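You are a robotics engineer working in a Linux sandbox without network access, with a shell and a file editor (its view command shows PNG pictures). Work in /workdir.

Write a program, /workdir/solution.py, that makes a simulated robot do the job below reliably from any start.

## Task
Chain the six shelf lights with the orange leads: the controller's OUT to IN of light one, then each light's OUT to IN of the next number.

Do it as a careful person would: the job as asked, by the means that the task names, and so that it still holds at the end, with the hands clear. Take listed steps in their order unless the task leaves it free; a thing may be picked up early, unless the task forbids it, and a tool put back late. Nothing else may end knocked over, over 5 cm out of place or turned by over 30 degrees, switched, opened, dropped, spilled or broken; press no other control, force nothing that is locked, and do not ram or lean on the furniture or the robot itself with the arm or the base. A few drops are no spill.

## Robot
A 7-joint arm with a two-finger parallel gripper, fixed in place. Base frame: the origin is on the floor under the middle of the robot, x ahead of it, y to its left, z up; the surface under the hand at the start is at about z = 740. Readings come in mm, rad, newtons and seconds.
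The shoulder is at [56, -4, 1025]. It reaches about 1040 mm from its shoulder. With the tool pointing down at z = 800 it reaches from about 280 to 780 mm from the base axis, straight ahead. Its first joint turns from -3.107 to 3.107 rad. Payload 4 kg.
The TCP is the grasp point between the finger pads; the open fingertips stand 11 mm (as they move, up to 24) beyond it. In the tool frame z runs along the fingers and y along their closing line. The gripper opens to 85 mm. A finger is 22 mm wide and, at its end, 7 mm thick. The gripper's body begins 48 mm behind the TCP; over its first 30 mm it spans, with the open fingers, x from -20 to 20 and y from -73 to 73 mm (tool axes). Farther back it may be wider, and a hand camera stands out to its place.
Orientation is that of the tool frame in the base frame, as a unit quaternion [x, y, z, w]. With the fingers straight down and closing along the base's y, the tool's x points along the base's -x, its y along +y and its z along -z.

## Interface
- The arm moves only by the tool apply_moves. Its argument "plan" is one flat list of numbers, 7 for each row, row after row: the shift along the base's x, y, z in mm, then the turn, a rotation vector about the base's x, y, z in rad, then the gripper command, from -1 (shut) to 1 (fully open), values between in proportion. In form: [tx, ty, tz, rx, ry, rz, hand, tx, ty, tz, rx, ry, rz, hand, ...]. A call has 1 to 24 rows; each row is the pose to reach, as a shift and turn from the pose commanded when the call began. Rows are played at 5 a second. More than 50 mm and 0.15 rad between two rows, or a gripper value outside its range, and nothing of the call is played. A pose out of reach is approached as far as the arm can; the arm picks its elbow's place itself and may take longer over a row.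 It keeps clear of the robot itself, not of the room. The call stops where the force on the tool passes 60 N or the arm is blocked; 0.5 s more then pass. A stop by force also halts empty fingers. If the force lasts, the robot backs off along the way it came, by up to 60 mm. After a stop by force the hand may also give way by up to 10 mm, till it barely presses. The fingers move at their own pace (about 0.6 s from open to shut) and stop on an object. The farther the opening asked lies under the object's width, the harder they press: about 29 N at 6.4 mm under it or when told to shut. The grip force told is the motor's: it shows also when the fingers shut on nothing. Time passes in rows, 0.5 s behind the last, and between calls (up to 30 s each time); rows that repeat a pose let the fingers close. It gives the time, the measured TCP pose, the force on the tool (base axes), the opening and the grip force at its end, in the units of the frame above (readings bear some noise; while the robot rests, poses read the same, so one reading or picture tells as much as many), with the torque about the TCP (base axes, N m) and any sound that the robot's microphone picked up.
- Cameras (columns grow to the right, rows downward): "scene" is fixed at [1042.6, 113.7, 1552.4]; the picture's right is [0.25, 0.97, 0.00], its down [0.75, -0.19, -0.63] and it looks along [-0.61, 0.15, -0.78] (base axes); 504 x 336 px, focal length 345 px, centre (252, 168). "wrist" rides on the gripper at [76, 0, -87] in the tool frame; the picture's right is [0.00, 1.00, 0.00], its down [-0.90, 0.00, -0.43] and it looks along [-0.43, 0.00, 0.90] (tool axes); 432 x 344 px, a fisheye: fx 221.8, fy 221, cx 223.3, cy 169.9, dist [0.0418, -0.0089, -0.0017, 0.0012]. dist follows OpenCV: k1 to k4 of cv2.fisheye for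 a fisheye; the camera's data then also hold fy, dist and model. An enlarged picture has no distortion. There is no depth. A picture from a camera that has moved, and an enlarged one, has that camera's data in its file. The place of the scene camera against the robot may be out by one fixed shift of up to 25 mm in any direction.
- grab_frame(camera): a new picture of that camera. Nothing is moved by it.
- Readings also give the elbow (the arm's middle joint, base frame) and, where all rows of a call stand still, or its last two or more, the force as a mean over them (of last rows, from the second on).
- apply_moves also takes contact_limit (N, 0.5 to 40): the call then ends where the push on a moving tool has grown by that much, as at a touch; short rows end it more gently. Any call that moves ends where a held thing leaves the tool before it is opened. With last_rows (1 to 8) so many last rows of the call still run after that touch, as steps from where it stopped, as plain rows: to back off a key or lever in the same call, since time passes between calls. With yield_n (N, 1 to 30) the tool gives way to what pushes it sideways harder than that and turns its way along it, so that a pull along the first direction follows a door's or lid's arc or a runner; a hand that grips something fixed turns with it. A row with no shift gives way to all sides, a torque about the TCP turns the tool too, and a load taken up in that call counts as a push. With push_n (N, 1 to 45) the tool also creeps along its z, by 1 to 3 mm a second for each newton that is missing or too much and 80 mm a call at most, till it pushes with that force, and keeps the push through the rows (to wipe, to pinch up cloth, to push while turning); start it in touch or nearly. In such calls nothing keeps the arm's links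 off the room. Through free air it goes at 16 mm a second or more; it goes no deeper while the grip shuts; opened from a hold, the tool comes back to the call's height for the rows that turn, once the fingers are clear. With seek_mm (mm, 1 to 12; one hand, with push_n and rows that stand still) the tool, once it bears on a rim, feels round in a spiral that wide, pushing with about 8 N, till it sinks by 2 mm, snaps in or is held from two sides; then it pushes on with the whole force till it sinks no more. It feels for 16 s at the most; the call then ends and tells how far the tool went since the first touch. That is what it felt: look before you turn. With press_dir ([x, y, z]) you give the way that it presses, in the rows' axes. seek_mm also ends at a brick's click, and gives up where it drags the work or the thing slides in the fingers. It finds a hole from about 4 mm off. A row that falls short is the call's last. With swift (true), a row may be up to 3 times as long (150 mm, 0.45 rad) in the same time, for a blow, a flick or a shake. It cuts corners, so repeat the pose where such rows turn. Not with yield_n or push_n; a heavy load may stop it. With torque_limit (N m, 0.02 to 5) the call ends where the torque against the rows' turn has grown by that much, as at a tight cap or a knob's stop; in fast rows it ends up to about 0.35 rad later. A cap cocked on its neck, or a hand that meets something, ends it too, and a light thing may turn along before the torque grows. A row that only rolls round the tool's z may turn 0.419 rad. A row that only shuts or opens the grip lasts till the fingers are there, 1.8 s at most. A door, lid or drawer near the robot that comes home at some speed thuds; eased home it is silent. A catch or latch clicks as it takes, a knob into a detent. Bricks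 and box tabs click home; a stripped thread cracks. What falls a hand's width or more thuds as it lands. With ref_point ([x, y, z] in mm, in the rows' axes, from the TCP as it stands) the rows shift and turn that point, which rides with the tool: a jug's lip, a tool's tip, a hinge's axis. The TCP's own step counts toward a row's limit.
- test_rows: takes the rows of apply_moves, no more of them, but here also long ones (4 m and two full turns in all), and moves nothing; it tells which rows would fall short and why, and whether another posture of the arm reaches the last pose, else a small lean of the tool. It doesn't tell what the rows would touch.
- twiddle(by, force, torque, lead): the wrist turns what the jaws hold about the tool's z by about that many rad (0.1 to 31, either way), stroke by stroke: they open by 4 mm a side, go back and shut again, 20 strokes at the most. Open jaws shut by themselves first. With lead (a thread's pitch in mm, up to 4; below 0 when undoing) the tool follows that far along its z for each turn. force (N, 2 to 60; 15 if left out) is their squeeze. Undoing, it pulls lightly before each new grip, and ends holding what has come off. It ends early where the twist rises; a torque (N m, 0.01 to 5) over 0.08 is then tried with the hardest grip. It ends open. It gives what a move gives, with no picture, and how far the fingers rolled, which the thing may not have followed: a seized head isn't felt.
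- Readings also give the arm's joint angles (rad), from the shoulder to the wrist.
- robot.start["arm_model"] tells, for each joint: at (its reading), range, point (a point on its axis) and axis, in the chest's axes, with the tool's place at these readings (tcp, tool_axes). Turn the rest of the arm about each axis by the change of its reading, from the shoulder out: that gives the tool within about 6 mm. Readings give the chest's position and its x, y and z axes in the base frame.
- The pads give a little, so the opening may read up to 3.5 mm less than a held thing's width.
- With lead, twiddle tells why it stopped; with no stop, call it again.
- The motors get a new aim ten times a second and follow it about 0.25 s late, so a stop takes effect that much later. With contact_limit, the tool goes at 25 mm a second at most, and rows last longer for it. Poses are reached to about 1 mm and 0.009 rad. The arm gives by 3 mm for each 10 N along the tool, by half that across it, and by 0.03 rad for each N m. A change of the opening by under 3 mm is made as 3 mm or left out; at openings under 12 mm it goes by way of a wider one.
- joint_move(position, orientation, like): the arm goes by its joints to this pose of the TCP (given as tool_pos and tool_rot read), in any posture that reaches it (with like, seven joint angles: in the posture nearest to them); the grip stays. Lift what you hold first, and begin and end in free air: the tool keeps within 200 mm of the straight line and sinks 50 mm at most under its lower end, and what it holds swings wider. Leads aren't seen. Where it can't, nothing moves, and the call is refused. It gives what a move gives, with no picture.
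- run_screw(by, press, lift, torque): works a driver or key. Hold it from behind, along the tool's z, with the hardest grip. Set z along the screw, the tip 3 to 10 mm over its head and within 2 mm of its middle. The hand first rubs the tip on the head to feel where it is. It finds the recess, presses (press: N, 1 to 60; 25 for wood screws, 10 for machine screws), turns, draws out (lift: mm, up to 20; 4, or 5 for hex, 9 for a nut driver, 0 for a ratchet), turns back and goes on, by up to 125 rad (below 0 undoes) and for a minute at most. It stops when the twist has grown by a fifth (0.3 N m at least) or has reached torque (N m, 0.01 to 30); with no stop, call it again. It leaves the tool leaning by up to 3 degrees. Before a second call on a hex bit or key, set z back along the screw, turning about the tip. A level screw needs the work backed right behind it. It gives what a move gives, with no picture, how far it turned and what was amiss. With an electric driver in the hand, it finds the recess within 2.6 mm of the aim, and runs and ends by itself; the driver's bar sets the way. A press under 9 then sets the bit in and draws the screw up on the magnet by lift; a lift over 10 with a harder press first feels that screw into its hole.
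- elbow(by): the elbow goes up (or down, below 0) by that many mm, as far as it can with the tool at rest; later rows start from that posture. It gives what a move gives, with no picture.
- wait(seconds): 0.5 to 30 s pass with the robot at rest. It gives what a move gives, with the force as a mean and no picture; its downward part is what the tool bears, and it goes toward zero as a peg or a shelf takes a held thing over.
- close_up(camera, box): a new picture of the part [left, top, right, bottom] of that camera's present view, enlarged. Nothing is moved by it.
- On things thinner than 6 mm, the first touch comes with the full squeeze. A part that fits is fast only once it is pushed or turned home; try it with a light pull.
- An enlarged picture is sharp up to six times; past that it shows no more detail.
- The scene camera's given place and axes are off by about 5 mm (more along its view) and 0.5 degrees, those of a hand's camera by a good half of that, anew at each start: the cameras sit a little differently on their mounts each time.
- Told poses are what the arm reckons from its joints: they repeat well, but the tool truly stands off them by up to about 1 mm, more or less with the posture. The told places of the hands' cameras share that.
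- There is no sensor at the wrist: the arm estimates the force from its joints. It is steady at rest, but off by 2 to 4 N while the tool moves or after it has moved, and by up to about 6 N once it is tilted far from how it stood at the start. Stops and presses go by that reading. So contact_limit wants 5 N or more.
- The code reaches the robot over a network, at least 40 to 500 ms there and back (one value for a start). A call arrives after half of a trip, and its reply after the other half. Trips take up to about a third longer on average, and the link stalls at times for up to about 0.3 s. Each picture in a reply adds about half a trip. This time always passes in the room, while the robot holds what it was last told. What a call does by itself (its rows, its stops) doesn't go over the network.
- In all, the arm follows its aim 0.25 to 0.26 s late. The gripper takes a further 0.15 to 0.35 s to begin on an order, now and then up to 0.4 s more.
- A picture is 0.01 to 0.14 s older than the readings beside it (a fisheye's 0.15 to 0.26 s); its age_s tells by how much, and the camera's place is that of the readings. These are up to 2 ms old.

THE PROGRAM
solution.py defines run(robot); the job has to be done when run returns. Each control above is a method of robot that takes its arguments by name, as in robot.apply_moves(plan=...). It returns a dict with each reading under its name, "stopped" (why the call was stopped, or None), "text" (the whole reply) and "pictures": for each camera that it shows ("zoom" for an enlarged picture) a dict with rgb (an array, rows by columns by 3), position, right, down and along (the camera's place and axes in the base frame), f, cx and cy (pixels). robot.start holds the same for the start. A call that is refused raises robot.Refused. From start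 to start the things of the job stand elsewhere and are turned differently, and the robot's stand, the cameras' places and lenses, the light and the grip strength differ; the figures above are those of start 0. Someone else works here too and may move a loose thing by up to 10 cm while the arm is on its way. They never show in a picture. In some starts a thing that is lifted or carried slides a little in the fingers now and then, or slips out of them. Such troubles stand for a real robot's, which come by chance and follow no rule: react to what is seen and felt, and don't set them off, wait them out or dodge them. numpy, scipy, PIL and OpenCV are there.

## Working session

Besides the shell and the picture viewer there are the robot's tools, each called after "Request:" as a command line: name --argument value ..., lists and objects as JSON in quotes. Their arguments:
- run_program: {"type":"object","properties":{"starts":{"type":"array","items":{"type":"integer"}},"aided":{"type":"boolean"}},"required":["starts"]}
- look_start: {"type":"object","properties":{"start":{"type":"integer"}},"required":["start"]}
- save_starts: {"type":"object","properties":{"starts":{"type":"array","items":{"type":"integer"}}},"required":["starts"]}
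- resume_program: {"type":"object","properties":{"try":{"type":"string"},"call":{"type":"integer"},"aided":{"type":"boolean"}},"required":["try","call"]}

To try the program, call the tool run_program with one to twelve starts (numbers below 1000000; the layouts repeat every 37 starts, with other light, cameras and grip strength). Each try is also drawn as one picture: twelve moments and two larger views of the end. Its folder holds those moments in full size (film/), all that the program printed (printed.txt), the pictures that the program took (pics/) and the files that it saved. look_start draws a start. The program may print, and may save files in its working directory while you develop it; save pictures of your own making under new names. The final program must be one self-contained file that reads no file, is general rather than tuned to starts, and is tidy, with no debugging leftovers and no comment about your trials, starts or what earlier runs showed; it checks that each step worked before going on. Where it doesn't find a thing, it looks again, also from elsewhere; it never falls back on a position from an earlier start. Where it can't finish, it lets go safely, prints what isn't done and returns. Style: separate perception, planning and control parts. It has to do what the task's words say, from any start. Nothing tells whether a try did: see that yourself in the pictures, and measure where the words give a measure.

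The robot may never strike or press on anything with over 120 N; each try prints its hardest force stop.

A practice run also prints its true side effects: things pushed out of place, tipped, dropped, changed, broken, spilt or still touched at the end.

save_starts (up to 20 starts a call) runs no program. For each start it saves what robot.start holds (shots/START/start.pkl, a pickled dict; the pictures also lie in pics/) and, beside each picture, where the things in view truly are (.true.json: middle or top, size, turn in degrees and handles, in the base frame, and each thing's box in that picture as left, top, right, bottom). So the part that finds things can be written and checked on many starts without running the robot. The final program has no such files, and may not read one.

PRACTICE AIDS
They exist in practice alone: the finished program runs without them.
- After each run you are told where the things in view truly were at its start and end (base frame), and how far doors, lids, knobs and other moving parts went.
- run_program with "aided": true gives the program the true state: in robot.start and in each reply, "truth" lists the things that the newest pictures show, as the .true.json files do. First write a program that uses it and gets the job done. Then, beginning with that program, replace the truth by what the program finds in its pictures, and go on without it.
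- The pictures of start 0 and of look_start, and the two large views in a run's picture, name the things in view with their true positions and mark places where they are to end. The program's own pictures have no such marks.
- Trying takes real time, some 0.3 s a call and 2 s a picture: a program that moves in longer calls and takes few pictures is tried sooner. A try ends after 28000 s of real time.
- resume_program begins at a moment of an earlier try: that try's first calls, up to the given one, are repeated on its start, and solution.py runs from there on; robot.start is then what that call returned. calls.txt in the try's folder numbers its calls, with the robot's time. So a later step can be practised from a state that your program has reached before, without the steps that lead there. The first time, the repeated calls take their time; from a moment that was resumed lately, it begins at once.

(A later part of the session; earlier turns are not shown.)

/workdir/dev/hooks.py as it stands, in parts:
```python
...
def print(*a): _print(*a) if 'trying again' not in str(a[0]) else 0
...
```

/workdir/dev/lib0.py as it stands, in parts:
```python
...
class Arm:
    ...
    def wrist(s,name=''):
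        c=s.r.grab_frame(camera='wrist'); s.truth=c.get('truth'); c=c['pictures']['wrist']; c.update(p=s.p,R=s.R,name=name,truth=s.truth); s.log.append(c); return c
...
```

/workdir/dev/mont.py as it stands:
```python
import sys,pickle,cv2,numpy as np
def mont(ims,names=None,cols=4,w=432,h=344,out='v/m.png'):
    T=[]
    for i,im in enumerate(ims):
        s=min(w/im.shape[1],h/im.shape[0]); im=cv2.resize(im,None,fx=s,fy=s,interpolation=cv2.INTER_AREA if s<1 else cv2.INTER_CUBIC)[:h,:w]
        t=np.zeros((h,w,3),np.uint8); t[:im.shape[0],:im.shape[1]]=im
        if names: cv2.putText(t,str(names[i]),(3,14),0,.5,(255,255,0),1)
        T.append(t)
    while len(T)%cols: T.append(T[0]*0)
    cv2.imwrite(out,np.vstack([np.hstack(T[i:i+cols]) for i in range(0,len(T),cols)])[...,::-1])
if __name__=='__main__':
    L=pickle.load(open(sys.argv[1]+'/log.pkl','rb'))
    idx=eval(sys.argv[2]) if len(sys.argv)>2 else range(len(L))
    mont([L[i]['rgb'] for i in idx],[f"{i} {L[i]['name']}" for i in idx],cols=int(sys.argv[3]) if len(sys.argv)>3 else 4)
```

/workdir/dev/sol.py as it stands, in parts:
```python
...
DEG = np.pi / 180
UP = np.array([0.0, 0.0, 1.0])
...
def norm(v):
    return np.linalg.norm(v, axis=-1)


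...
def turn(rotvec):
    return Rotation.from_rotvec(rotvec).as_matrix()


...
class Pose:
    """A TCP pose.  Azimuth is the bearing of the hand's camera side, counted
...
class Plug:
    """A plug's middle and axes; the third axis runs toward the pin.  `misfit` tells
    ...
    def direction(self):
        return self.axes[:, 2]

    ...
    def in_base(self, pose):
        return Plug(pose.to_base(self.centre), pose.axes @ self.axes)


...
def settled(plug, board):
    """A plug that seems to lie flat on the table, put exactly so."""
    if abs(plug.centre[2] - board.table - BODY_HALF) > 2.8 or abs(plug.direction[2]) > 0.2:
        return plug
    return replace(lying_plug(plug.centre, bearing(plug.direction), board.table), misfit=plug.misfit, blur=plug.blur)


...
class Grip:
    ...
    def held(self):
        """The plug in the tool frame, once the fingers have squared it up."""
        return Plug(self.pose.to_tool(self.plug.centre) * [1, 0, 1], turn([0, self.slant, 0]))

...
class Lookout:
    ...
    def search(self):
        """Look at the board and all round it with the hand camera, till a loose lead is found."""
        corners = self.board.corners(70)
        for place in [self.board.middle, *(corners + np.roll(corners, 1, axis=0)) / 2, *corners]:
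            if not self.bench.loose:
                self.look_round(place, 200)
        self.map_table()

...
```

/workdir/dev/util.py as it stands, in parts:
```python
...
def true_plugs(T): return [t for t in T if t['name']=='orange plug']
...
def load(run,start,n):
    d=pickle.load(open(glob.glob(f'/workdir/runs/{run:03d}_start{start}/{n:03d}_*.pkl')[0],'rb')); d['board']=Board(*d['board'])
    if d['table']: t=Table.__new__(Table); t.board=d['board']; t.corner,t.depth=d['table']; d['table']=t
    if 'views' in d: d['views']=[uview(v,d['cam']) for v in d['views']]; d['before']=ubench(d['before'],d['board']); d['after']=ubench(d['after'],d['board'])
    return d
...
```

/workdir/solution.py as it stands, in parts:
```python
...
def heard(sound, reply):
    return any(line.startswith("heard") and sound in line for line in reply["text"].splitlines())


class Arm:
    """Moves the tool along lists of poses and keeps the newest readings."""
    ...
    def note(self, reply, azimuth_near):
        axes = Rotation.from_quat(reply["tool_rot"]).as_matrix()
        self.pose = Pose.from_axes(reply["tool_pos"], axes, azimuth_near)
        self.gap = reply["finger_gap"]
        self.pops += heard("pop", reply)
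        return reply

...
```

View /workdir/v/m.png

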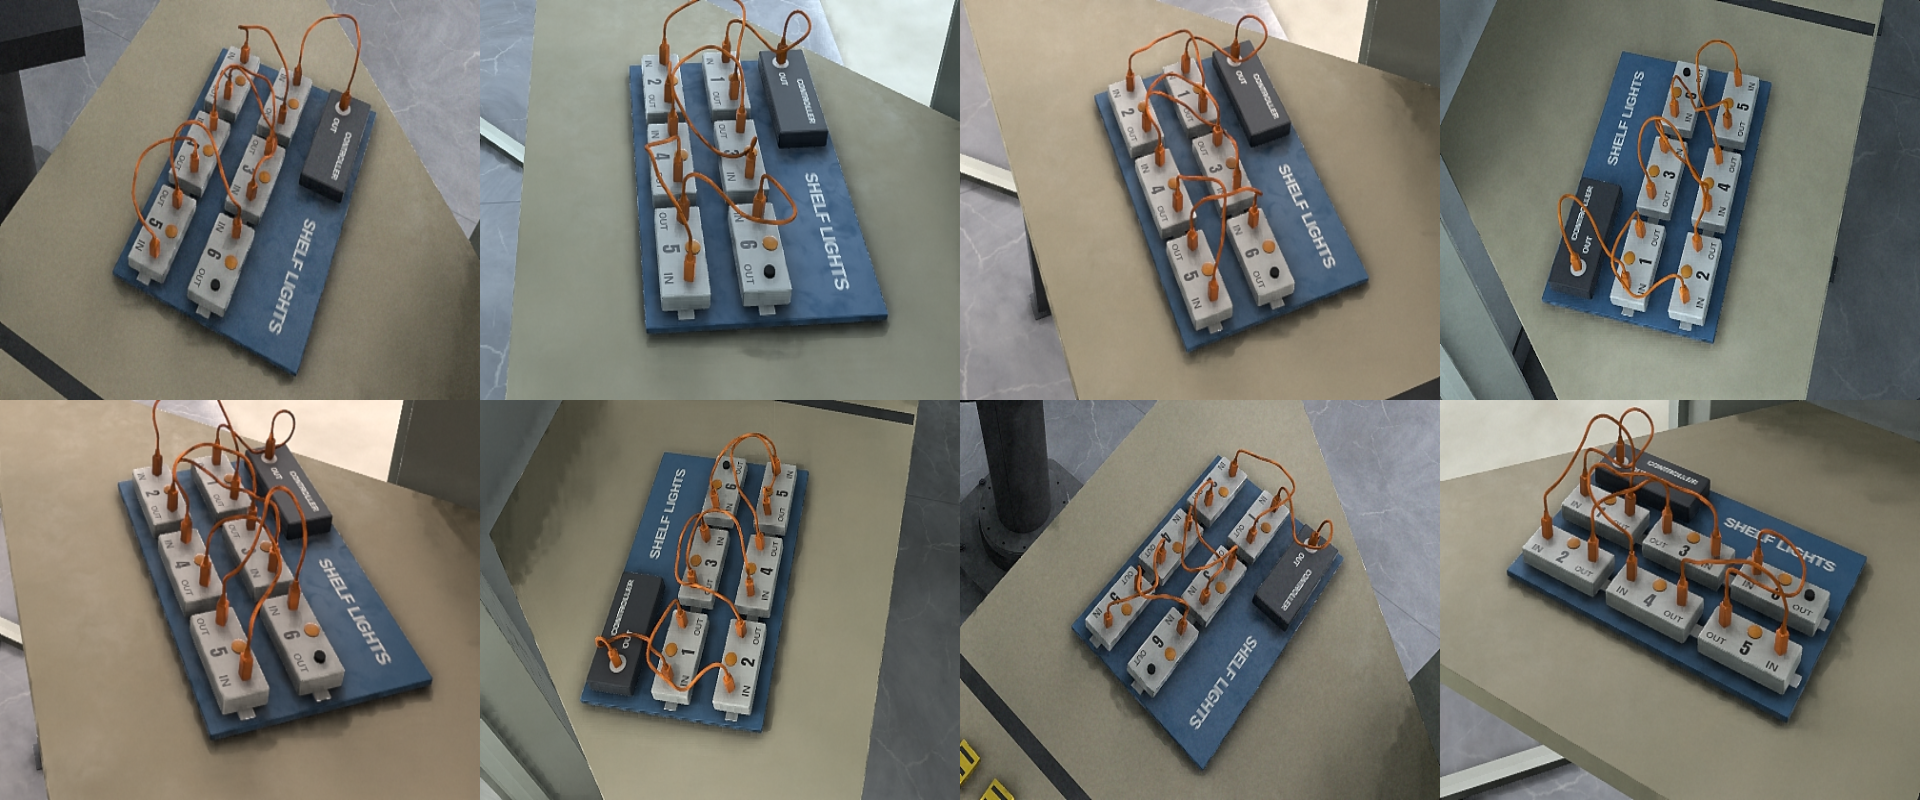

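```bash
cd /workdir && cat > dev/t17.py <<'E'
from util import *
run,start=int(sys.argv[1]),int(sys.argv[2])
for n in map(int,sys.argv[3:]):
    d=load(run,start,n); b=d['board']
    if 'views' not in d: continue
    T=[t for v in d['views'][-1:] for t in true_plugs(v.picture['truth'])]
    out=[]
    for i,s in enumerate(b.sockets):
        t=[t for t in T if norm(np.array(t['centre'])-s-12*UP)<15]
        p=d['after'].standing[i]
        if t: out.append(f"{i}: true-sock {np.array(t[0]['centre'])-s} tilt {t[0].get('tilt')} est {p and p.centre-s}")
    print(n,*out,sep='\n   ')
E
cd dev; python3 t17.py 14 8 11 14 16 18 22 26 29 35 40; cd ..; sed -n 1,3p runs/014_start8/calls.txt | cut -c1-200; awk '{print}' runs/014_start8/calls.txt | grep -n " 36[0-9]\.\| 37[0-1]\.\| 32[0-7]\." | cut -c1-220 | head -20
```

```text
11
   1: true-sock [-0.2  0.5 11.1] tilt 1 est [-0.1  0.8 12.7]
14
   0: true-sock [-0.7  0.4 14.1] tilt 4 est [-1.2  1.3 16. ]
   1: true-sock [-0.2  0.5 11.1] tilt 1 est [ 0.2  0.4 13.2]
16
   0: true-sock [-1.7 -0.6 14.1] tilt 4 est [-2.3 -0.4 16.1]
   1: true-sock [-2.2 -1.5 11.1] tilt 1 est [-2.8 -1.  12.8]
18
   0: true-sock [-3.7 -0.6 14.1] tilt 1 est [-3.2 -0.6 16.5]
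   1: true-sock [-2.2 -1.5 11.1] tilt 1 est [-2.5 -0.9 12.7]
22
   0: true-sock [-2.7 -0.6 15.1] tilt 1 est [-2.8  0.  16.6]
   1: true-sock [-2.2 -1.5 11.1] tilt 1 est [-2.6 -0.7 12.6]
26
   0: true-sock [-2.7 -0.6 15.1] tilt 1 est [-2.9 -0.3 17. ]
   1: true-sock [-2.2 -1.5 11.1] tilt 1 est [-2.5 -1.1 12.9]
29
   0: true-sock [-3.7 -0.6 11.1] tilt 1 est [-3.2 -0.1 13.3]
   1: true-sock [-3.2 -1.5 11.1] tilt 1 est [-3.  -1.3 12.9]
35
   0: true-sock [-3.7 -0.6 11.1] tilt 1 est [-2.5  0.3 12. ]
   1: true-sock [-3.2 -1.5 11.1] tilt 1 est [-2.4 -1.2 11.9]
   2: true-sock [-1.8 -1.3 12.1] tilt 2 est [-1.6 -0.4 12.9]
40
   0: true-sock [-3.7 -0.6 11.1] tilt 1 est [-3.  -0.  12.9]
   1: true-sock [-3.2 -1.5 11.1] tilt 1 est [-2.7 -0.5 11.7]
   2: true-sock [-1.8 -1.3 12.1] tilt 2 est [-1.6 -0.5 13.1]
   3: true-sock [-3.1 -2.6 12.1] tilt 4 est [-2.9 -2.  13.6]
1 0.2 s grab_frame
2 0.8 s grab_frame
3 1.5 s grab_frame
180:180 320.6 s apply_moves
181:181 325.7 s apply_moves
182:182 327.4 s apply_moves
202:202 360.0 s apply_moves
203:203 360.4 s close_up
204:204 362.4 s apply_moves
205:205 363.9 s apply_moves
206:206 366.0 s apply_moves
207:207 367.8 s apply_moves
208:208 369.7 s apply_moves
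```

```bash
cd /workdir
for s in 0 1 2 3 7 9 11; do echo == $s; grep -h "held\|apply_moves\|FAIL" runs/014_start$s/log.txt | sed -E -e 's/apply_moves //; s/ est \[[^]]*\] [0-9-]+//; s/array//; s/gap [0-9.]+//; s/F \[[^]]*\]//' | awk '/held/{h=$0; getline n; if (n ~ /24\}.*snap/) {sub(/.*held/,"",h); ok=ok"."; next} else {print h; print n; next}} {print} END{print ok}' | cut -c1-170; done
```

```text
== 0
[506]  held 26 [-1.1  0.  25.7] 50 true (([-0.7, -0.3, 27.3]), 0) 
[512]    {'contact_limit': 24} [509.6, 430.1, 808.2]   ["stopped in row 16
[516]    {'contact_limit': 38} [510.7, 429.0, 802.2]   ["stopped in row 20
[550]  held 29 [ 0.8  0.  20.3] 30 true (([ 3.1, -0.8, 18.2]), 2) 
[555]    {'contact_limit': 24} [501.0, 438.1, 808.1]   ["stopped in row 16
[560]    {'contact_limit': 38} [501.4, 438.0, 802.1]   ["stopped in row 20
[596]  held 32 [-1.2 -0.  24.9] 50 true (([-1.4, -0.9, 26. ]), 2) 
[601]    {'contact_limit': 24} [485.6, 425.3, 807.1]   ["stopped in row 16
[606]    {'contact_limit': 38} [486.3, 427.2, 799.2]   ["stopped in row 20
[848]  held 47 [-2.  -0.  25.5] 50 true None 
[853]    {'contact_limit': 24} [546.8, 272.9, 807.6]   ["stopped in row 14
[857]    {'contact_limit': 38} [545.7, 273.7, 800.0]   ['heard: snap', "stopped in row 20
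...........
== 1
[193]  held 10 [-2.1  0.  24.9] 50 true (([ 0.8,  0.2, 24.2]), 1) 
[198]    {'contact_limit': 24} [505.9, 585.6, 808.0]   ["stopped in row 17
[204]    {'contact_limit': 38} [507.6, 585.5, 799.5]   ['heard: snap', "stopped in row 24
[680]    {'contact_limit': 8} [562.4, 199.0, 770.1]   ["stopped in row 7
[680] FAIL the fingers do not get round the plug
[731]    {'contact_limit': 8} [566.7, 194.9, 769.9]   ["stopped in row 6
[731] FAIL the fingers do not get round the plug
...........
== 2
[308]  held 15 [-5.8 -0.  25.1] 35 true (([-3.5,  0.4, 25.8]), 1) 
[313]    {'contact_limit': 24} [490.9, 499.7, 810.9]   ["stopped in row 15
[317]    {'contact_limit': 38} [490.8, 499.4, 806.6]   ['heard: snap', "stopped in row 19
[650]  held 32 [-5.3  0.  23.5] 35 true (([-3.7,  0.3, 24.5]), 0) 
[656]    {'contact_limit': 24} [533.1, 460.3, 808.7]   ["stopped in row 16
[660]    {'contact_limit': 38} [533.3, 459.9, 808.3]   ["stopped in row 18
[696]  held 35 [ 1.7 -0.  20.1] 35 true (([ 2.9, -0.7, 20.4]), 1) 
[701]    {'contact_limit': 24} [511.3, 476.3, 809.0]   ["stopped in row 17
[705]    {'contact_limit': 38} [511.3, 476.3, 808.5]   ["stopped in row 17
[740]  held 38 [-0.4 -0.  17.9] 15 true (([ 2.4,  0.6, 18. ]), 1) 
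[746]    {'contact_limit': 24} [522.0, 469.4, 807.6]   ["stopped in row 17
[750]    {'contact_limit': 38} [521.5, 469.5, 805.9]   ['heard: snap', "stopped in row 17
..........
== 3
[126]    {} [454.9, 466.1, 989.0]   ['out of reach, approached as far as the arm can: row 7 (row 7: joint 6 at its end (1 is at the shoulder); short by 12.0 mm and 0.122 
[239]  held 11 [-4.2 -0.  24.4] 35 true (([-3.2,  0.6, 28.2]), 1) 
[244]    {'contact_limit': 24} [560.4, 426.2, 813.6]   ["stopped in row 14
[250]    {'contact_limit': 38} [561.0, 425.4, 803.1]   ['heard: snap', "stopped in row 22
[465]  held 22 [-2.5  0.  25.2] 42 true None 
[471]    {'contact_limit': 24} [653.1, 333.0, 811.7]   ["stopped in row 16
[477]    {'contact_limit': 38} [652.1, 334.9, 802.0]   ['heard: snap', "stopped in row 23
..........
== 7
[204] FAIL the fingers did not close on the plug's body
[348]    {} [228.1, 546.2, 975.7]   ['heard: thud']
[471]    {} [361.1, 591.7, 1101.1]   ['heard: pop']
[1322]    {} [582.6, 371.5, 986.2]   ['out of reach, approached as far as the arm can: row 9 (row 9: joint 4, 6 at its end (1 is at the shoulder); short by 3.0 mm and 0.0
.............
== 9
[212]  held 10 [-2.4  0.  24.7] 50 true (([-0. , -0.3, 23.5]), 4) 
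[218]    {'contact_limit': 24} [553.9, 554.3, 805.0]   ["stopped in row 17
[223]    {'contact_limit': 38} [553.7, 554.2, 804.4]   ["stopped in row 19
[943]    {} [614.8, 311.6, 976.4]   ['out of reach, approached as far as the arm can: row 5 (row 5: joint 6 at its end (1 is at the shoulder); short by 10.0 mm and 0.105 
............
== 11
[196]    {} [330.6, 532.9, 975.0]   ['heard: thud']
[319]  held 16 [-4.4 -0.  26.8] 42 true (([-3.1, -0. , 27.6]), 8) 
[324]    {'contact_limit': 24} [563.7, 586.7, 810.7]   ["stopped in row 17
[330]    {'contact_limit': 38} [562.6, 587.5, 804.4]   ['heard: snap', "stopped in row 22
[589] FAIL the fingers do not get round the plug
[641]    {'contact_limit': 8} [429.0, 394.1, 769.8]   ["stopped in row 7
[641] FAIL the fingers do not get round the plug
[918]    {'contact_limit': 8} [431.9, 388.4, 769.5]   ["stopped in row 7
...........
```

```bash
cd /workdir && for s in 1 7 11; do echo == $s; grep -h -B3 -A2 "FAIL" runs/014_start$s/log.txt | grep -v "apply_moves" | cut -c1-190; done; echo; grep -h "plan\|look" runs/014_start7/log.txt | cut -c1-150 | sed -n 1,70p | grep plan
```

```text
== 1
[660] plan cost 0.67 grip [307 -73   6] pitch 0 c 0.48 slant 90 az -90 roll 0 -> None az -90 top 1088 spot ([316, -128], -90)
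[675]  aim 36 [-1.5  1.8 -0. ] err [-2.1  1.8 -0.2] tilt 90/90
[680] FAIL the fingers do not get round the plug
[695] look 37 5 xxxxxxxxxx.. 0-1:11 2-3:9 4-5:9 6-7:10 8-9:5 strays [(306, -74, 6)]
[712] look 38 3 xxxxxxxxxx.. (19,-74,6)-(307,-73,6):1 0-1:11 2-3:9 4-5:9 6-7:10 8-9:5 strays []
[712] plan cost 0.67 grip [307 -73   6] pitch 0 c 0.48 slant -90 az 91 roll 0 -> None az 90 top 1088 spot ([316, -128], -90)
[726]  aim 39 [-0.4  0.2 -0. ] err [-0.5  0.3 -0.2] tilt 90/90
[731] FAIL the fingers do not get round the plug
[749] look 40 5 xxxxxxxxxx.. 0-1:11 2-3:9 4-5:9 6-7:10 8-9:7 strays [(306, -74, 6)]
[766] look 41 3 xxxxxxxxxx.. (19,-74,6)-(307,-73,6):1 0-1:11 2-3:9 4-5:9 6-7:10 8-9:7 strays []
== 7
[189] look 9 4 .x.......... 1-(-121,-54,6):6 (325,-198,6)-(39,-169,6):1 (300,-92,6)-(13,-104,6):2 (301,-143,6)-(14,-138,6):2 (413,146,6)-(368,-139,6):1 (350,263,6)-(460,-4,6):1 strays []
[189] plan cost 4.02 grip [-121  -54    6] pitch 0 c 0.48 slant -125 az -11 roll 0 -> None az -72 top 855 spot ([-112, -63], 114)
[198]  aim 10 [ 1.  -0.3  0. ] err [ 1.   0.5 -2.3] tilt 90/89
[204] FAIL the fingers did not close on the plug's body
[222] look 11 5 .x.......... (325,-198,6)-(39,-169,6):1 (300,-92,6)-(13,-104,6):2 (301,-143,6)-(14,-138,6):2 (413,146,6)-(368,-139,6):1 (350,263,6)-(460,-4,6):1 strays [(-120, -53, 10)]
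[238] look 12 5 .x.......... 1-(-120,-53,10):7 (325,-198,6)-(39,-169,6):1 (300,-92,6)-(13,-104,6):2 (301,-143,6)-(14,-138,6):2 (413,146,6)-(368,-139,6):1 (350,263,6)-(460,-4,6):1 strays []
== 11
[567] look 29 4 xxxxxx...... (35,-73,6)-(323,-71,6):1 4-5:7 0-1:21 2-3:7 (435,-139,6)-(391,135,6):1 (495,265,6)-(422,-13,6):1 strays []
[567] plan cost 0.67 grip [ 35 -73   6] pitch 0 c 0.48 slant 90 az 91 roll 0 -> None az 90 top 1088 spot ([46, -127], 90)
[585]  aim 30 [ 0.6 -1.9 -0. ] err [ 2.1 -1.9 -0.1] tilt 90/90
[589] FAIL the fingers do not get round the plug
[606] look 31 5 xxxxxx...... 0-1:21 2-3:7 4-5:7 (435,-139,6)-(391,135,6):1 (495,265,6)-(422,-13,6):1 strays [(36, -73, 6)]
[621] look 32 3 xxxxxx...... (35,-73,6)-(323,-71,6):2 0-1:21 2-3:7 4-5:7 (435,-139,6)-(391,135,6):1 (495,265,6)-(422,-13,6):1 strays []
[621] plan cost 0.67 grip [ 35 -73   6] pitch 0 c 0.48 slant -90 az -90 roll 0 -> None az -90 top 1088 spot ([46, -127], 90)
[636]  aim 33 [-0.1 -0.6 -0. ] err [ 1.1 -0.2 -0.1] tilt 90/90
[641] FAIL the fingers do not get round the plug
[658] look 34 5 xxxxxx...... 0-1:21 2-3:7 4-5:7 (435,-139,6)-(391,135,6):1 (495,265,6)-(422,-13,6):1 strays [(36, -74, 6)]
[673] look 35 3 xxxxxx...... (323,-71,6)-(35,-74,6):1 0-1:21 2-3:7 4-5:7 (435,-139,6)-(391,135,6):1 (495,265,6)-(422,-13,6):1 strays []

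[90] plan cost 11.49 grip [-82 118   6] pitch 0 c 0.48 slant 35 az 8 roll 0 -> 1 az -94 top 1012 spot ([-124, -79], -216)
[150] plan cost 4.0 grip [-121  -61    6] pitch 0 c 0.48 slant -90 az -3 roll 0 -> None az -72 top 848 spot ([-112, -63], 114)
[189] plan cost 4.02 grip [-121  -54    6] pitch 0 c 0.48 slant -125 az -11 roll 0 -> None az -72 top 855 spot ([-112, -63], 114)
[238] plan cost 6.59 grip [-120  -53   10] pitch 3 c 3.06 slant -108 az -12 roll -15 -> None az -82 top 855 spot ([-137, -41], 104)
[280] plan cost 3.93 grip [-144  -42    6] pitch 0 c 0.48 slant 90 az 144 roll 0 -> None az 98 top 849 spot ([-137, -41], 104)
[322] plan cost 4.41 grip [-141  -46    6] pitch 0 c 0.48 slant -90 az -37 roll 0 -> None az -62 top 848 spot ([-84, -80], 124)
[360] plan cost 4.08 grip [-79 -75   6] pitch 0 c 0.48 slant -125 az -9 roll 0 -> None az -62 top 854 spot ([-84, -80], 124)
[401] plan cost 4.09 grip [-86 -78   6] pitch 0 c 0.48 slant 90 az 165 roll 0 -> None az 118 top 849 spot ([-84, -80], 124)
[445] plan cost 11.05 grip [ 0 92 48] pitch 87 c 0.1 slant 35 az -99 roll 3 -> 1 az -94 top 1102 spot ([-124, -79], -216)
[510] plan cost 3.99 grip [-102  -60    6] pitch 0 c 0.48 slant 72 az 157 roll 0 -> None az 108 top 852 spot ([-112, -63], 114)
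[554] plan cost 4.45 grip [-114  -65    6] pitch 0 c 0.48 slant 90 az 150 roll 0 -> None az 58 top 848 spot ([-137, -2], 69)
[598] plan cost 10.06 grip [-161   -7    6] pitch 0 c 0.61 slant 42 az 98 roll 0 -> 0 az 132 top 965 spot None
[651] plan cost 7.03 grip [  13 -104    6] pitch 0 c 0.55 slant 30 az 92 roll 0 -> 3 az -56 top 1012 spot ([-134, -128], 134)
[708] plan cost 3.66 grip [-130 -185    6] pitch 0 c 0.48 slant 40 az 153 roll 0 -> None az 68 top 854 spot ([-119, -114], 79)
[755] plan cost 2.63 grip [-130 -122    6] pitch 0 c 0.48 slant 35 az 84 roll 0 -> 2 az -124 top 964 spot None
[812] plan cost 5.27 grip [  14 -138    6] pitch 0 c 0.56 slant 35 az 89 roll 0 -> 4 az -62 top 1012 spot ([-103, -117], 124)
[870] plan cost 3.3 grip [ -93 -156    6] pitch 0 c 0.48 slant 55 az 139 roll 0 -> None az 88 top 854 spot ([-86, -106], 94)
[914] plan cost 2.11 grip [-119 -114   10] pitch 26 c 0.08 slant 35 az 99 roll 0 -> 5 az -123 top 960 spot None
[971] plan cost 4.73 grip [  39 -169    6] pitch 0 c 0.55 slant 30 az 84 roll 0 -> 7 az -56 top 1012 spot ([-22, -145], 134)
[1030] plan cost 5.93 grip [ -13 -177    6] pitch 0 c 0.88 slant 35 az 147 roll 0 -> 6 az -105 top 965 spot None
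[1093] plan cost 8.05 grip [350 263   6] pitch 0 c 0.55 slant 30 az 25 roll 0 -> 9 az -87 top 1012 spot ([157, -117], 124)
[1152] plan cost 3.76 grip [ 177 -148    6] pitch 0 c 1.98 slant 50 az 158 roll 0 -> 8 az 141 top 964 spot None
[1226] plan cost 9.67 grip [448 119   6] pitch 0 c 0.48 slant 35 az 13 roll 0 -> 10 az 135 top 1012 spot ([435, 117], -56)
[1283] plan cost 5.81 grip [461 109  11] pitch 21 c 0.25 slant 30 az -73 roll 0 -> 11 az -103 top 962 spot None
```

```bash
cd /workdir/dev; python3 t17.py 14 0 27 30 33 36 | grep -v "^   [0-3]:"; grep -h "^\[6[0-9][0-9]\]" ../runs/014_start0/log.txt | cut -c1-170; python3 t17.py 14 2 33 36 39 | grep -v "^   [0-4]:";  python3 t17.py 14 9 11 14; grep -h "^\[2[0-9][0-9]\]" ../runs/014_start9/log.txt | cut -c1-170
```

```text
27
   4: true-sock [ 0.4  0.3 11.7] tilt 1 est [ 0.5  0.3 12.3]
   5: true-sock [ 0.1 -0.6 11.7] tilt 1 est [-0.1  0.2 12.1]
   6: true-sock [ 0.8 -0.4 14.7] tilt 1 est [ 0.2  0.2 13.5]
   7: true-sock [ 0.3  0.1 12.7] tilt 1 est [-0.   0.1 12.2]
30
   4: true-sock [ 0.4  0.3 11.7] tilt 1 est [-0.3  0.1 12. ]
   5: true-sock [ 0.1 -0.6 11.7] tilt 1 est [-0.4  0.5 12.8]
   6: true-sock [ 0.8 -0.4 14.7] tilt 1 est [ 0.1  0.4 15.5]
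   7: true-sock [ 0.3  0.1 12.7] tilt 0 est [-0.3 -0.1 12.9]
33
   4: true-sock [ 0.4  0.3 11.7] tilt 1 est [ 0.   0.3 12.3]
   5: true-sock [ 0.1  0.4 11.7] tilt 1 est [-0.3  0.5 12.4]
   6: true-sock [ 0.8  0.6 14.7] tilt 2 est [-0.1  0.8 14.7]
   7: true-sock [ 0.3  0.1 12.7] tilt 0 est [-0.2  0.1 12.9]
36
   4: true-sock [ 0.4  0.3 11.7] tilt 1 est [-0.6  0.6 11.7]
   5: true-sock [ 0.1  0.4 11.7] tilt 1 est [-0.4  0.7 12.7]
   6: true-sock [ 0.8 -0.4 11.7] tilt 1 est [-0.2  1.  13. ]
   7: true-sock [ 0.3  0.1 12.7] tilt 0 est [-0.6 -0.2 12.8]
[601]    apply_moves {'contact_limit': 24} [485.6, 425.3, 807.1] F [-3.5, -1.6, -1.5] gap 11.9 ["stopped in row 16
[606]    apply_moves {'contact_limit': 38} [486.3, 427.2, 799.2] F [-4.9, -3.8, 3.8] gap 11.9 ["stopped in row 20
[625] look 33 4 xxxxxxxx.... 7-6:12 0-1:8 2-3:6 4-5:21 (434,254,6)-(532,-16,6):1 (395,-128,6)-(426,158,6):1 strays [(385, -126, 14)]
[625] plan cost 1.36 grip [129  91  51] pitch 87 c 1.36 slant 50 az -86 roll -3 -> 6 az -86 top 825 spot None
[634]  aim 34 [0.8 0.7 0. ] err [-0.1  0.9 -0. ] tilt 3/2
[642]  held 35 [ 2.9 -0.  19.3] 50 est [ 2.9 -0.  19.3] 50 true (array([ 3.4, -0.5, 18.9]), 1) gap 11.9
[647]    apply_moves {'contact_limit': 24} [504.1, 434.6, 802.8] F [1.7, -1.4, -0.1] gap 11.9 ['heard: snap', "stopped in row 18
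[663] look 36 4 xxxxxxxx.... 7-6:12 0-1:8 2-3:6 4-5:21 (434,254,6)-(532,-16,6):1 (395,-128,6)-(426,158,6):1 strays [(385, -126, 14)]
[663] plan cost 3.91 grip [426 158   6] pitch 0 c 0.55 slant 30 az -4 roll 0 -> 8 az 36 top 1011 spot ([338, -160], -139)
[674]  aim 37 [-0.1  0.1  0. ] err [-0.8  0.3 -0.2] tilt 90/90
[696]  held 38 [-5.2  0.  23. ] 30 est [-5.2  0.  23. ] 30 true (array([-5.2,  0.8, 23.1]), 1) gap 11.9
33
   5: true-sock [ 0.2 -0.6 11.1] tilt 1 est [-0.3  0.5 12.2]
   6: true-sock [ 0.2 -0.5 14.1] tilt 1 est [-0.2 -0.  14.3]
   7: true-sock [-0.2 -0.8 12.1] tilt 1 est [-0.7  0.1 12.1]
36
   5: true-sock [ 0.2 -0.6 11.1] tilt 1 est [ 0.1  0.1 12.1]
   6: true-sock [ 0.2 -1.5 14.1] tilt 3 est [ 0.4 -0.6 13.4]
   7: true-sock [-0.2 -0.8 12.1] tilt 1 est [-0.2 -0.1 12.6]
39
   5: true-sock [ 0.2 -0.6 11.1] tilt 1 est [-0.   0.7 12.1]
   6: true-sock [ 0.2 -0.5 11.1] tilt 1 est [ 0.3  0.3 13.4]
   7: true-sock [-0.2 -0.8 12.1] tilt 1 est [-0.3  0.  11.7]
11
   0: true-sock [-0.3  0.1 12.9] tilt 3 est [-0.4  1.2 13.3]
   1: true-sock [ 0.2 -0.9 10.9] tilt 1 est [ 0.4  0.1 12.2]
14
   0: true-sock [ 1.7 -0.9 11.9] tilt 3 est [ 1.   0.4 12.5]
   1: true-sock [ 0.2 -0.9 10.9] tilt 1 est [ 0.2  0.3 12.1]
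[212]  held 10 [-2.4  0.  24.7] 50 est [-2.4  0.  24.7] 50 true (array([-0. , -0.3, 23.5]), 4) gap 12.1
[218]    apply_moves {'contact_limit': 24} [553.9, 554.3, 805.0] F [-0.4, -2.9, 0.1] gap 12.1 ["stopped in row 17
[223]    apply_moves {'contact_limit': 38} [553.7, 554.2, 804.4] F [-2.9, -4.3, 1.4] gap 12.1 ["stopped in row 19
[229]    test: would fall short: row 1, 2, 3, 4, 5 (row 1: joint 4 at its end (1 is at the shoulder); short by 4.0 mm and 0.052 rad; another posture of the arm reaches th
[233]    joint_move {} [534.0, 411.7, 982.8] F [2.5, -1.9, -0.7] gap 20.9 None
[243] look 11 4 xx.......... 1-0:11 (451,252,6)-(412,-34,6):1 (479,-99,6)-(428,185,6):1 (103,-181,6)-(389,-150,6):1 (27,-89,6)-(314,-76,6):1 (44,-135,6)-(331,-117,6):1 st
[243] plan cost 0.25 grip [  7 170  50] pitch 86 c 0.25 slant 30 az 124 roll 1 -> 0 az 124 top 828 spot None
[253]  aim 12 [ 0.3 -0.5 -0. ] err [0.1 0.5 0.4] tilt 4/3
[262]  held 13 [ 0.  -0.  19.8] 30 est [ 0.  -0.  19.8] 30 true (array([-0.1, -0. , 21.1]), 4) gap 12.1
[268]    apply_moves {'contact_limit': 24} [562.6, 548.2, 806.7] F [-0.7, -0.5, 2.4] gap 12.1 ['heard: snap', "stopped in row 18
[287] look 14 4 xx.......... 1-0:11 (451,252,6)-(412,-34,6):1 (479,-99,6)-(428,185,6):1 (103,-181,6)-(389,-150,6):1 (27,-89,6)-(314,-76,6):1 (44,-135,6)-(331,-117,6):1 st
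[287] plan cost 4.37 grip [ 27 -89   6] pitch 0 c 0.48 slant 35 az 93 roll 0 -> 2 az -97 top 1012 spot ([-94, -38], 128)
[298]  aim 15 [ 0.7 -0.  -0. ] err [1.4 0.  0.6] tilt 90/90
```

```bash
cd /workdir && grep " 50[3-9]\.\| 51[0-7]\." runs/014_start0/calls.txt; grep " 64[89]\.\| 65[0-9]\.\| 660\." runs/014_start2/calls.txt; cat dev/lib0.py | head -50; cat > dev/t18.py <<'E'
from util import *
import re
for s in (0,1,2,3,7,8,9,11):
    L=open(f'../runs/014_start{s}/log.txt').read().split('\n'); plan=None
    for i,l in enumerate(L):
        if '] plan' in l: plan=l
        m=re.search(r'held (\d+)',l)
        if not m: continue
        d=load(14,s,int(m[1])); h=d['wrist']['hand']; pose=Pose(h[0],*h[1]); held=Plug(*d['held']); p=held.in_base(pose)
        T=true_plugs(d['wrist']['picture']['truth']); t=min(T,key=lambda t:norm(np.array(t['centre'])-p.centre)) if T else None
        n=int(re.search(r'-> (\d+)',plan)[1])
        if not t or norm(np.array(t['centre'])-p.centre)>15: continue
        e=turn(-UP*pose.azimuth)@(np.array(t['centre'])-p.centre)
        res='24' if 'snap' in L[i+1] else '38' if 'snap' in L[i+2] else 'seek' if 'snap' in L[i+3] else 'NO'
        if res!='24' or abs(e[0])>1.5 or abs(e[1])>1.2 or t['tilt']>3: print(s,'sock',n,'slant',round(np.arcsin(held.direction[0])/DEG),'err',e,'tilt',t['tilt'],res,re.search(r'row (\d+)',L[i+1])[1])
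E
cd dev; python3 t18.py
```

```text
312 504.9 s apply_moves
313 506.4 s apply_moves
314 506.6 s close_up
315 507.8 s apply_moves
316 511.6 s apply_moves
317 516.2 s apply_moves
318 517.8 s apply_moves
401 649.1 s apply_moves
402 650.1 s apply_moves
403 650.3 s close_up
404 651.9 s apply_moves
405 655.8 s apply_moves
406 660.0 s apply_moves
import numpy as np, pickle, cv2, time
from scipy.spatial.transform import Rotation as Rot
np.set_printoptions(precision=2,suppress=True,linewidth=160)
UP=np.array([0,0,1.])
def unit(v): v=np.asarray(v,float); return v/np.linalg.norm(v)
def heading(a): return np.array([np.cos(a),np.sin(a),0])
def frame(az,tilt):
    "tool x heads to az; tilt>0 swings z toward az (camera on top)"
    h=heading(az); z=h*np.sin(tilt)-UP*np.cos(tilt); x=h*np.cos(tilt)+UP*np.sin(tilt)
    return np.column_stack([x,np.cross(z,x),z])
def proj(c,p):
    d=np.asarray(p,float)-c['position']; z=d@c['along']; x=d@c['right']; y=d@c['down']
    if c.get('model')=='fisheye':
        r=np.hypot(x,y); th=np.arctan2(r,z); k=c['dist']
        s=th*(1+k[0]*th**2+k[1]*th**4+k[2]*th**6+k[3]*th**8)/np.maximum(r,1e-9)
        return np.stack([c['cx']+c['f']*x*s,c['cy']+c['fy']*y*s],-1)
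    return np.stack([c['cx']+c['f']*x/z,c['cy']+c['f']*y/z],-1)
def ray(c,u):
    u=np.asarray(u,float)
    return ((u[...,0:1]-c['cx'])/c['f'])*c['right']+((u[...,1:2]-c['cy'])/c['f'])*c['down']+c['along']
def onz(c,u,z):
    d=ray(c,u); return c['position']+d*((z-c['position'][2])/d[...,2:3])
class Arm:
    def __init__(s,robot):
        s.r=robot; s.take(robot.start); s.gap=85. if s.last['finger_force']<5 else 0; s.log=[]
        s.scene=robot.start['pictures'].get('scene') or robot.grab_frame(camera='scene')['pictures']['scene']
    def take(s,r):
        s.last=r; s.p=np.array(r['tool_pos']); s.R=Rot.from_quat(r['tool_rot']).as_matrix(); s.q=np.array(r['joint angles']); return r
    def say(s,tag):
        r=s.last; print(tag,r['time'],s.p,'F',r['ft_force'],'gap',r['finger_gap'],r['finger_force'],'q',s.q,r['stopped'],[l for l in r['text'].split('\n') if l.split(':')[0] not in ('time','tool_pos','tool_rot','ft_force','moment','finger_gap','finger_force','joint angles','elbow','chest position','chest axes',"joints allow a turn about the tool's z of")])
    def go(s,p=None,R=None,gap=None,step=35,turn=.13,hold=0,tag=None,**kw):
        p=s.p if p is None else np.array(p,float); R=s.R if R is None else R
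        if gap is not None: s.gap=gap
        while True:
            d=p-s.p; w=Rot.from_matrix(R@s.R.T).as_rotvec()
            n=max(1,int(np.ceil(max(np.linalg.norm(d)/step,np.linalg.norm(w)/turn))))
            ts=[i/n for i in range(1,n+1)]+[1]*hold
            plan=[float(v) for t in ts[:24] for v in (*(d*t),*(w*t),s.gap/42.5-1)]
            r=s.take(s.r.apply_moves(plan=plan,**kw))
            if n<=24 or r['stopped']: break
        if tag or r['stopped']: s.say(tag)
        return r
    def rows(s,rows,tag=None,**kw):
        plan=[float(v) for r in rows for v in (*r,*[0]*(6-len(r)),s.gap/42.5-1)]
        r=s.take(s.r.apply_moves(plan=plan,**kw))
        if tag or r['stopped']: s.say(tag)
        return r
    def grip(s,gap,tag=None):
        s.gap=gap; return s.rows([[0,0,0]]*2,tag)
    def zoom(s,box,name=''):
0 sock 0 slant 50 err [ 0.7  0.9 -0.8] tilt 6 24 17
0 sock 2 slant 42 err [ 0.9 -0.1 -1.4] tilt 8 24 16
0 sock 5 slant 50 err [ 0.9  0.4 -1.8] tilt 4 24 18
0 sock 6 slant 50 err [-0.9  0.3 -1.4] tilt 0 NO 16
0 sock 6 slant 30 err [3.  0.8 0.6] tilt 2 NO 16
0 sock 6 slant 50 err [-0.9  0.9 -0.6] tilt 2 NO 16
0 sock 9 slant 35 err [ 0.3  0.4 -0.5] tilt 4 24 18
1 sock 0 slant 50 err [ 2.4 -0.2 -1.8] tilt 1 38 17
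1 sock 10 slant 35 err [ 1.5 -0.6 -0.6] tilt 5 24 18
2 sock 1 slant 35 err [ 3.  -0.8 -1.8] tilt 1 24 17
2 sock 2 slant 35 err [ 1.5 -0.4 -1.9] tilt 1 38 15
2 sock 7 slant 35 err [ 0.2 -0.1 -1.6] tilt 4 24 16
2 sock 6 slant 35 err [ 0.7 -0.3 -1.7] tilt 0 NO 16
2 sock 6 slant 35 err [ 0.8  0.7 -1. ] tilt 1 NO 17
2 sock 6 slant 15 err [ 2.6 -0.6 -0.8] tilt 1 38 17
3 sock 1 slant 30 err [-1.6 -0.4 -3.6] tilt 0 24 18
3 sock 0 slant 50 err [-2.1  0.  -2.7] tilt 1 24 20
3 sock 2 slant 35 err [-1.3 -0.6 -3.7] tilt 1 38 14
3 sock 8 slant 30 err [-1.8  0.7 -2.6] tilt 1 24 16
7 sock 1 slant 35 err [ 1.8 -0.1 -0.6] tilt 0 24 20
7 sock 5 slant 35 err [ 1.6  0.3 -1. ] tilt 1 24 19
8 sock 0 slant 50 err [ 2.2 -0.1 -1.1] tilt 6 NO 16
8 sock 0 slant 35 err [-0.3  1.6 -0.6] tilt 2 seek 12
8 sock 2 slant 35 err [-0.3  0.  -1.2] tilt 0 seek 14
8 sock 3 slant 35 err [-0.2 -0.1 -1.9] tilt 1 seek 11
8 sock 4 slant 35 err [ 2.   0.7 -1.3] tilt 1 seek 11
8 sock 5 slant 50 err [ 1.5  0.5 -0.8] tilt 6 NO 16
8 sock 7 slant 50 err [-0.6  0.  -1. ] tilt 2 38 10
9 sock 0 slant 50 err [ 2.4  0.3 -1. ] tilt 4 NO 17
9 sock 0 slant 30 err [-0.7  0.  -1. ] tilt 4 24 18
9 sock 4 slant 35 err [-1.7 -0.2 -2.2] tilt 1 24 17
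11 sock 0 slant 42 err [ 0.5  0.  -1.5] tilt 8 38 17
11 sock 2 slant 50 err [ 1.2 -0.2 -0.5] tilt 4 24 17
11 sock 10 slant 22 err [ 2.1  0.4 -0.6] tilt 0 24 18
```

```bash
cd /workdir && cat > dev/x1.py <<'E'

def run(robot):
    np.set_printoptions(precision=1,suppress=True,linewidth=200)
    arm=Arm(robot); arm.opening=0; p0=arm.pose
    def tell(tag,r):
        T=[t for t in robot.grab_frame(camera='wrist').get('truth',[]) if t['name']=='orange plug']
        t=min(T,key=lambda t:norm(np.array(t['centre'])-arm.pose.position)) if T else None
        print(tag,arm.pose.position-p0.position,'F',r['ft_force'],'M',r['moment'],t and (t['centre'],t.get('tilt')),'SNAP' if heard('snap',r) else '',(r['stopped'] or '')[:30])
    z=0
    for dz in [5,2,2,2,2,2,2,2,2,2,2,2]:
        z+=dz
        r=robot.apply_moves(plan=[0,0,-dz,0,0,0,-1]*2); arm.note(r,p0.azimuth); tell(z,r)
        if heard('snap',r) or r['stopped']: break
E
cat src/*.py dev/x1.py > solution.py
```

```text
(no output)
```

Request:
resume_program --try "014_start2" --call 404 --aided true

```text
start 2: the program ran to its end; ended at 668 s after 24 calls; force stops 0; side effects: lc lead3 a is still touched; lc lead2 is still touched; picture: runs/015_start2/film.png
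truly, at the start (base frame, mm): orange lead middle [308.0, 550.0, 744.0]; orange plug middle [203.0, 450.0, 746.0], turned -47.0 degrees; orange plug middle [414.0, 648.0, 746.0], turned -47.0 degrees; orange lead middle [427.0, 231.0, 744.0]; orange plug middle [521.0, 121.0, 746.0], turned 41.0 degrees; orange plug middle [333.0, 341.0, 746.0], turned 41.0 degrees; orange lead middle [361.0, 329.0, 744.0]; orange plug middle [457.0, 221.0, 746.0], turned 42.0 degrees; orange plug middle [265.0, 437.0, 746.0], turned 42.0 degrees; orange lead middle [406.0, 336.0, 744.0]; orange plug middle [503.0, 229.0, 746.0], turned 42.0 degrees; orange plug middle [309.0, 444.0, 746.0], turned 42.0 degrees; orange lead middle [679.0, 231.0, 744.0]; orange plug middle [575.0, 130.0, 746.0], turned -46.0 degrees; orange plug middle [782.0, 332.0, 746.0], turned -46.0 degrees; orange lead middle [784.0, 232.0, 744.0]
truly, at the end (base frame, mm): orange lead middle [492.0, 590.0, 832.0]; orange plug middle [489.0, 614.0, 789.0], turned -107.0 degrees; orange lead middle [496.0, 459.0, 803.0]; orange plug middle [415.0, 448.0, 788.0], turned 58.0 degrees; orange plug middle [570.0, 420.0, 788.0], turned -158.0 degrees; orange lead middle [458.0, 463.0, 832.0]; orange plug middle [519.0, 471.0, 791.0], turned 53.0 degrees; orange plug middle [455.0, 407.0, 789.0], turned -104.0 degrees; orange lead middle [414.0, 539.0, 825.0]; orange plug middle [363.0, 499.0, 788.0], turned -79.0 degrees; orange plug middle [478.0, 512.0, 788.0], turned -136.0 degrees; orange lead middle [679.0, 231.0, 744.0]; orange plug middle [575.0, 130.0, 746.0], turned -46.0 degrees; orange plug middle [782.0, 332.0, 746.0], turned -46.0 degrees; orange lead middle [784.0, 232.0, 744.0]; orange plug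 middle [701.0, 113.0, 746.0], turned -35.0 degrees
5 [-0.4 -0.7 -3.6] F [-3.4, -2.3, 3.9] M [0.1, -0.01, -0.13] ([519.0, 471.0, 796.0], 0)  
7 [-0.5 -0.8 -3.7] F [-2.6, -1.8, 5.0] M [0.13, 0.01, -0.14] ([519.0, 471.0, 796.0], 0)  
9 [-0.5 -0.5 -4.7] F [-2.9, -1.7, 6.9] M [0.1, 0.03, -0.1] ([519.0, 471.0, 795.0], 0)  
11 [-0.3 -0.5 -5.4] F [-3.5, -2.1, 8.3] M [0.1, 0.1, -0.1] ([519.0, 471.0, 794.0], 0)  
13 [-0.3 -0.6 -6. ] F [-4.1, -2.4, 10.5] M [0.04, 0.12, -0.07] ([519.0, 471.0, 794.0], 0)  
15 [-0.2 -0.6 -6.5] F [-4.4, -3.2, 11.9] M [0.12, 0.18, -0.08] ([519.0, 471.0, 793.0], 0)  
17 [-0.3 -0.8 -6.9] F [-5.2, -4.3, 14.2] M [0.16, 0.23, -0.09] ([519.0, 471.0, 793.0], 0)  
19 [-0.2 -0.8 -7.2] F [-5.5, -4.7, 16.0] M [0.13, 0.28, -0.08] ([519.0, 471.0, 792.0], 0)  
21 [-0.2 -0.6 -7.9] F [-6.3, -5.6, 18.7] M [0.12, 0.22, -0.07] ([519.0, 471.0, 792.0], 0)  
23 [-0.1 -0.7 -8.3] F [-6.7, -6.4, 20.5] M [0.15, 0.28, -0.06] ([519.0, 471.0, 791.0], 0)  
25 [ 0.2 -0.8 -9.1] F [-7.6, -7.0, 22.6] M [0.14, 0.3, -0.05] ([519.0, 471.0, 791.0], 0)  
27 [ 0.2 -0.8 -9.2] F [-8.2, -7.7, 24.6] M [0.17, 0.34, -0.04] ([519.0, 471.0, 791.0], 0)
```

```bash
cd /workdir && cat > dev/t19.py <<'E'
from util import *
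ims=[]
for s,n in ((2,32),(2,35),(2,38),(0,26),(0,29),(0,32),(0,35),(8,13)):
    d=load(14,s,n); ims.append(d['wrist']['picture']['rgb'])
f=sorted(glob.glob('/workdir/runs/015_start2/pics/*wrist.png'))[-1]
ims.append(cv2.resize(cv2.imread(f)[...,::-1][130:290,140:310],(432,432),interpolation=cv2.INTER_CUBIC))
mont(ims,5)
E
cd dev; python3 t19.py
```

```text
Traceback (most recent call last):
  File "/workdir/dev/t19.py", line 7, in <module>
    mont(ims,5)
    ~~~~^^^^^^^
  File "/workdir/dev/mont.py", line 7, in mont
    if names: cv2.putText(t,str(names[i]),(3,14),0,.5,(255,255,0),1)
                                ~~~~~^^^
TypeError: 'int' object is not subscriptable
```

View /workdir/v/m.png

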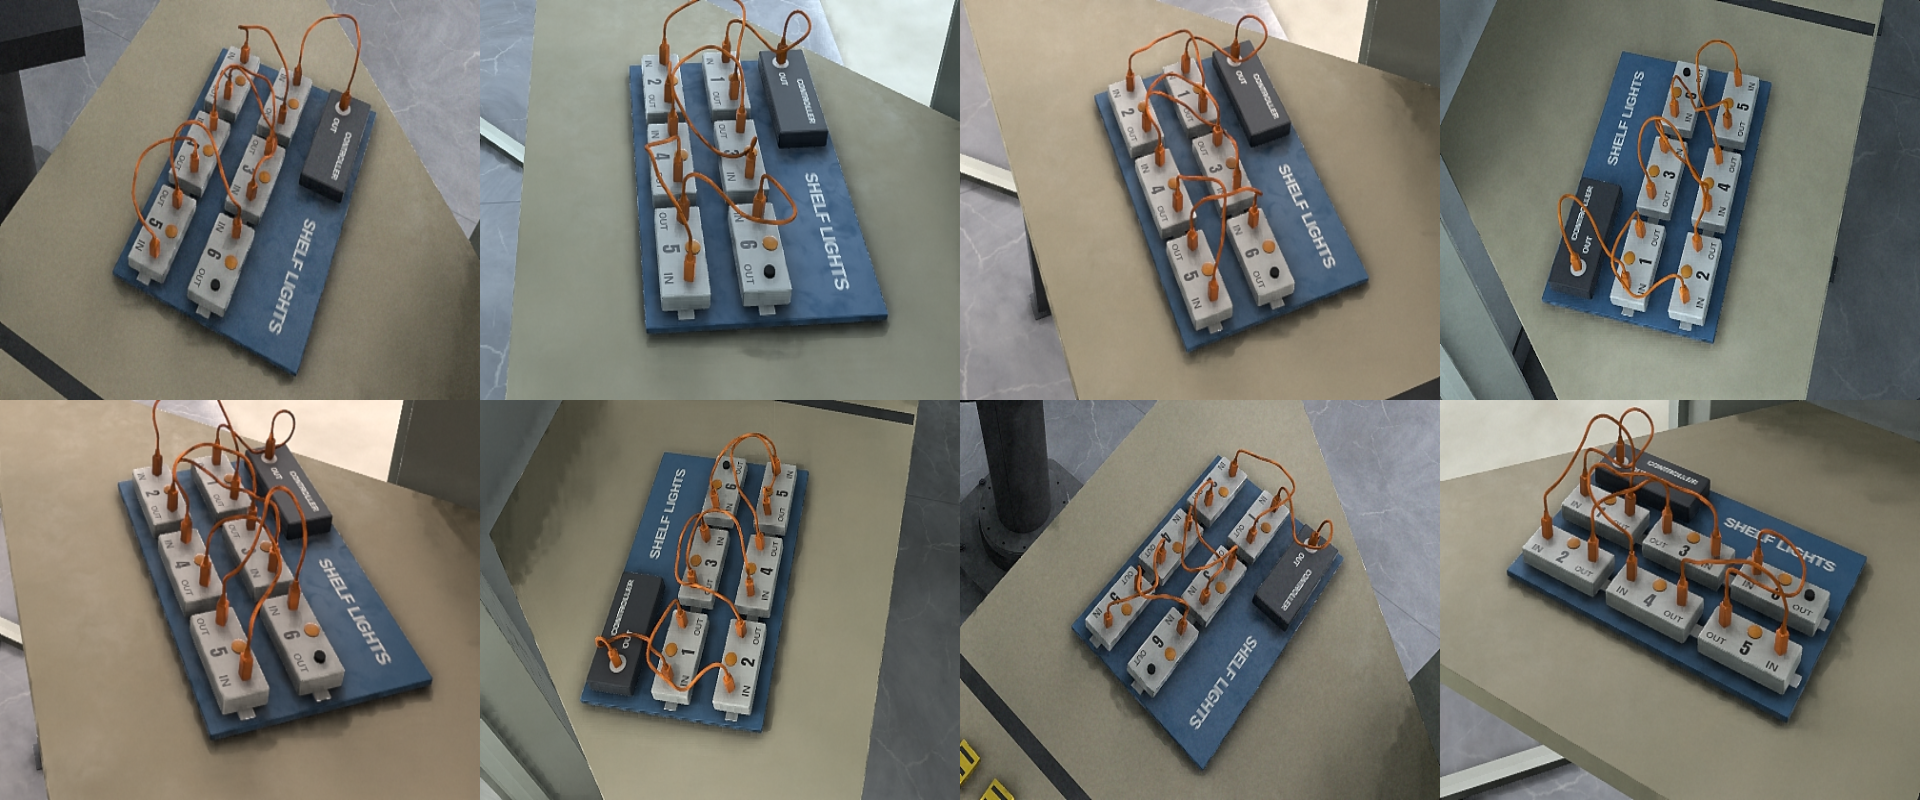

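```bash
cd /workdir/dev && head -12 mont.py | cut -c1-200; sed -i 's/mont(ims,5)/mont(ims,cols=5)/' t19.py; python3 t19.py; ls ../runs/015_start2/film | head -20 | tr '\n' ' '
```

```text
import sys,pickle,cv2,numpy as np
def mont(ims,names=None,cols=4,w=432,h=344,out='v/m.png'):
    T=[]
    for i,im in enumerate(ims):
        s=min(w/im.shape[1],h/im.shape[0]); im=cv2.resize(im,None,fx=s,fy=s,interpolation=cv2.INTER_AREA if s<1 else cv2.INTER_CUBIC)[:h,:w]
        t=np.zeros((h,w,3),np.uint8); t[:im.shape[0],:im.shape[1]]=im
        if names: cv2.putText(t,str(names[i]),(3,14),0,.5,(255,255,0),1)
        T.append(t)
    while len(T)%cols: T.append(T[0]*0)
    cv2.imwrite(out,np.vstack([np.hstack(T[i:i+cols]) for i in range(0,len(T),cols)])[...,::-1])
if __name__=='__main__':
    L=pickle.load(open(sys.argv[1]+'/log.pkl','rb'))
00_0s.png 01_24s.png 02_60s.png 03_87s.png 04_110s.png 05_157s.png 06_200s.png 07_281s.png 08_349s.png 09_436s.png 10_607s.png 11_668s.png 
```

```bash
cd /workdir && sed -i "s#out='v/m.png'#out='/workdir/v/m.png'#" dev/mont.py && python3 dev/t19.py
```

```text
(no output)
```

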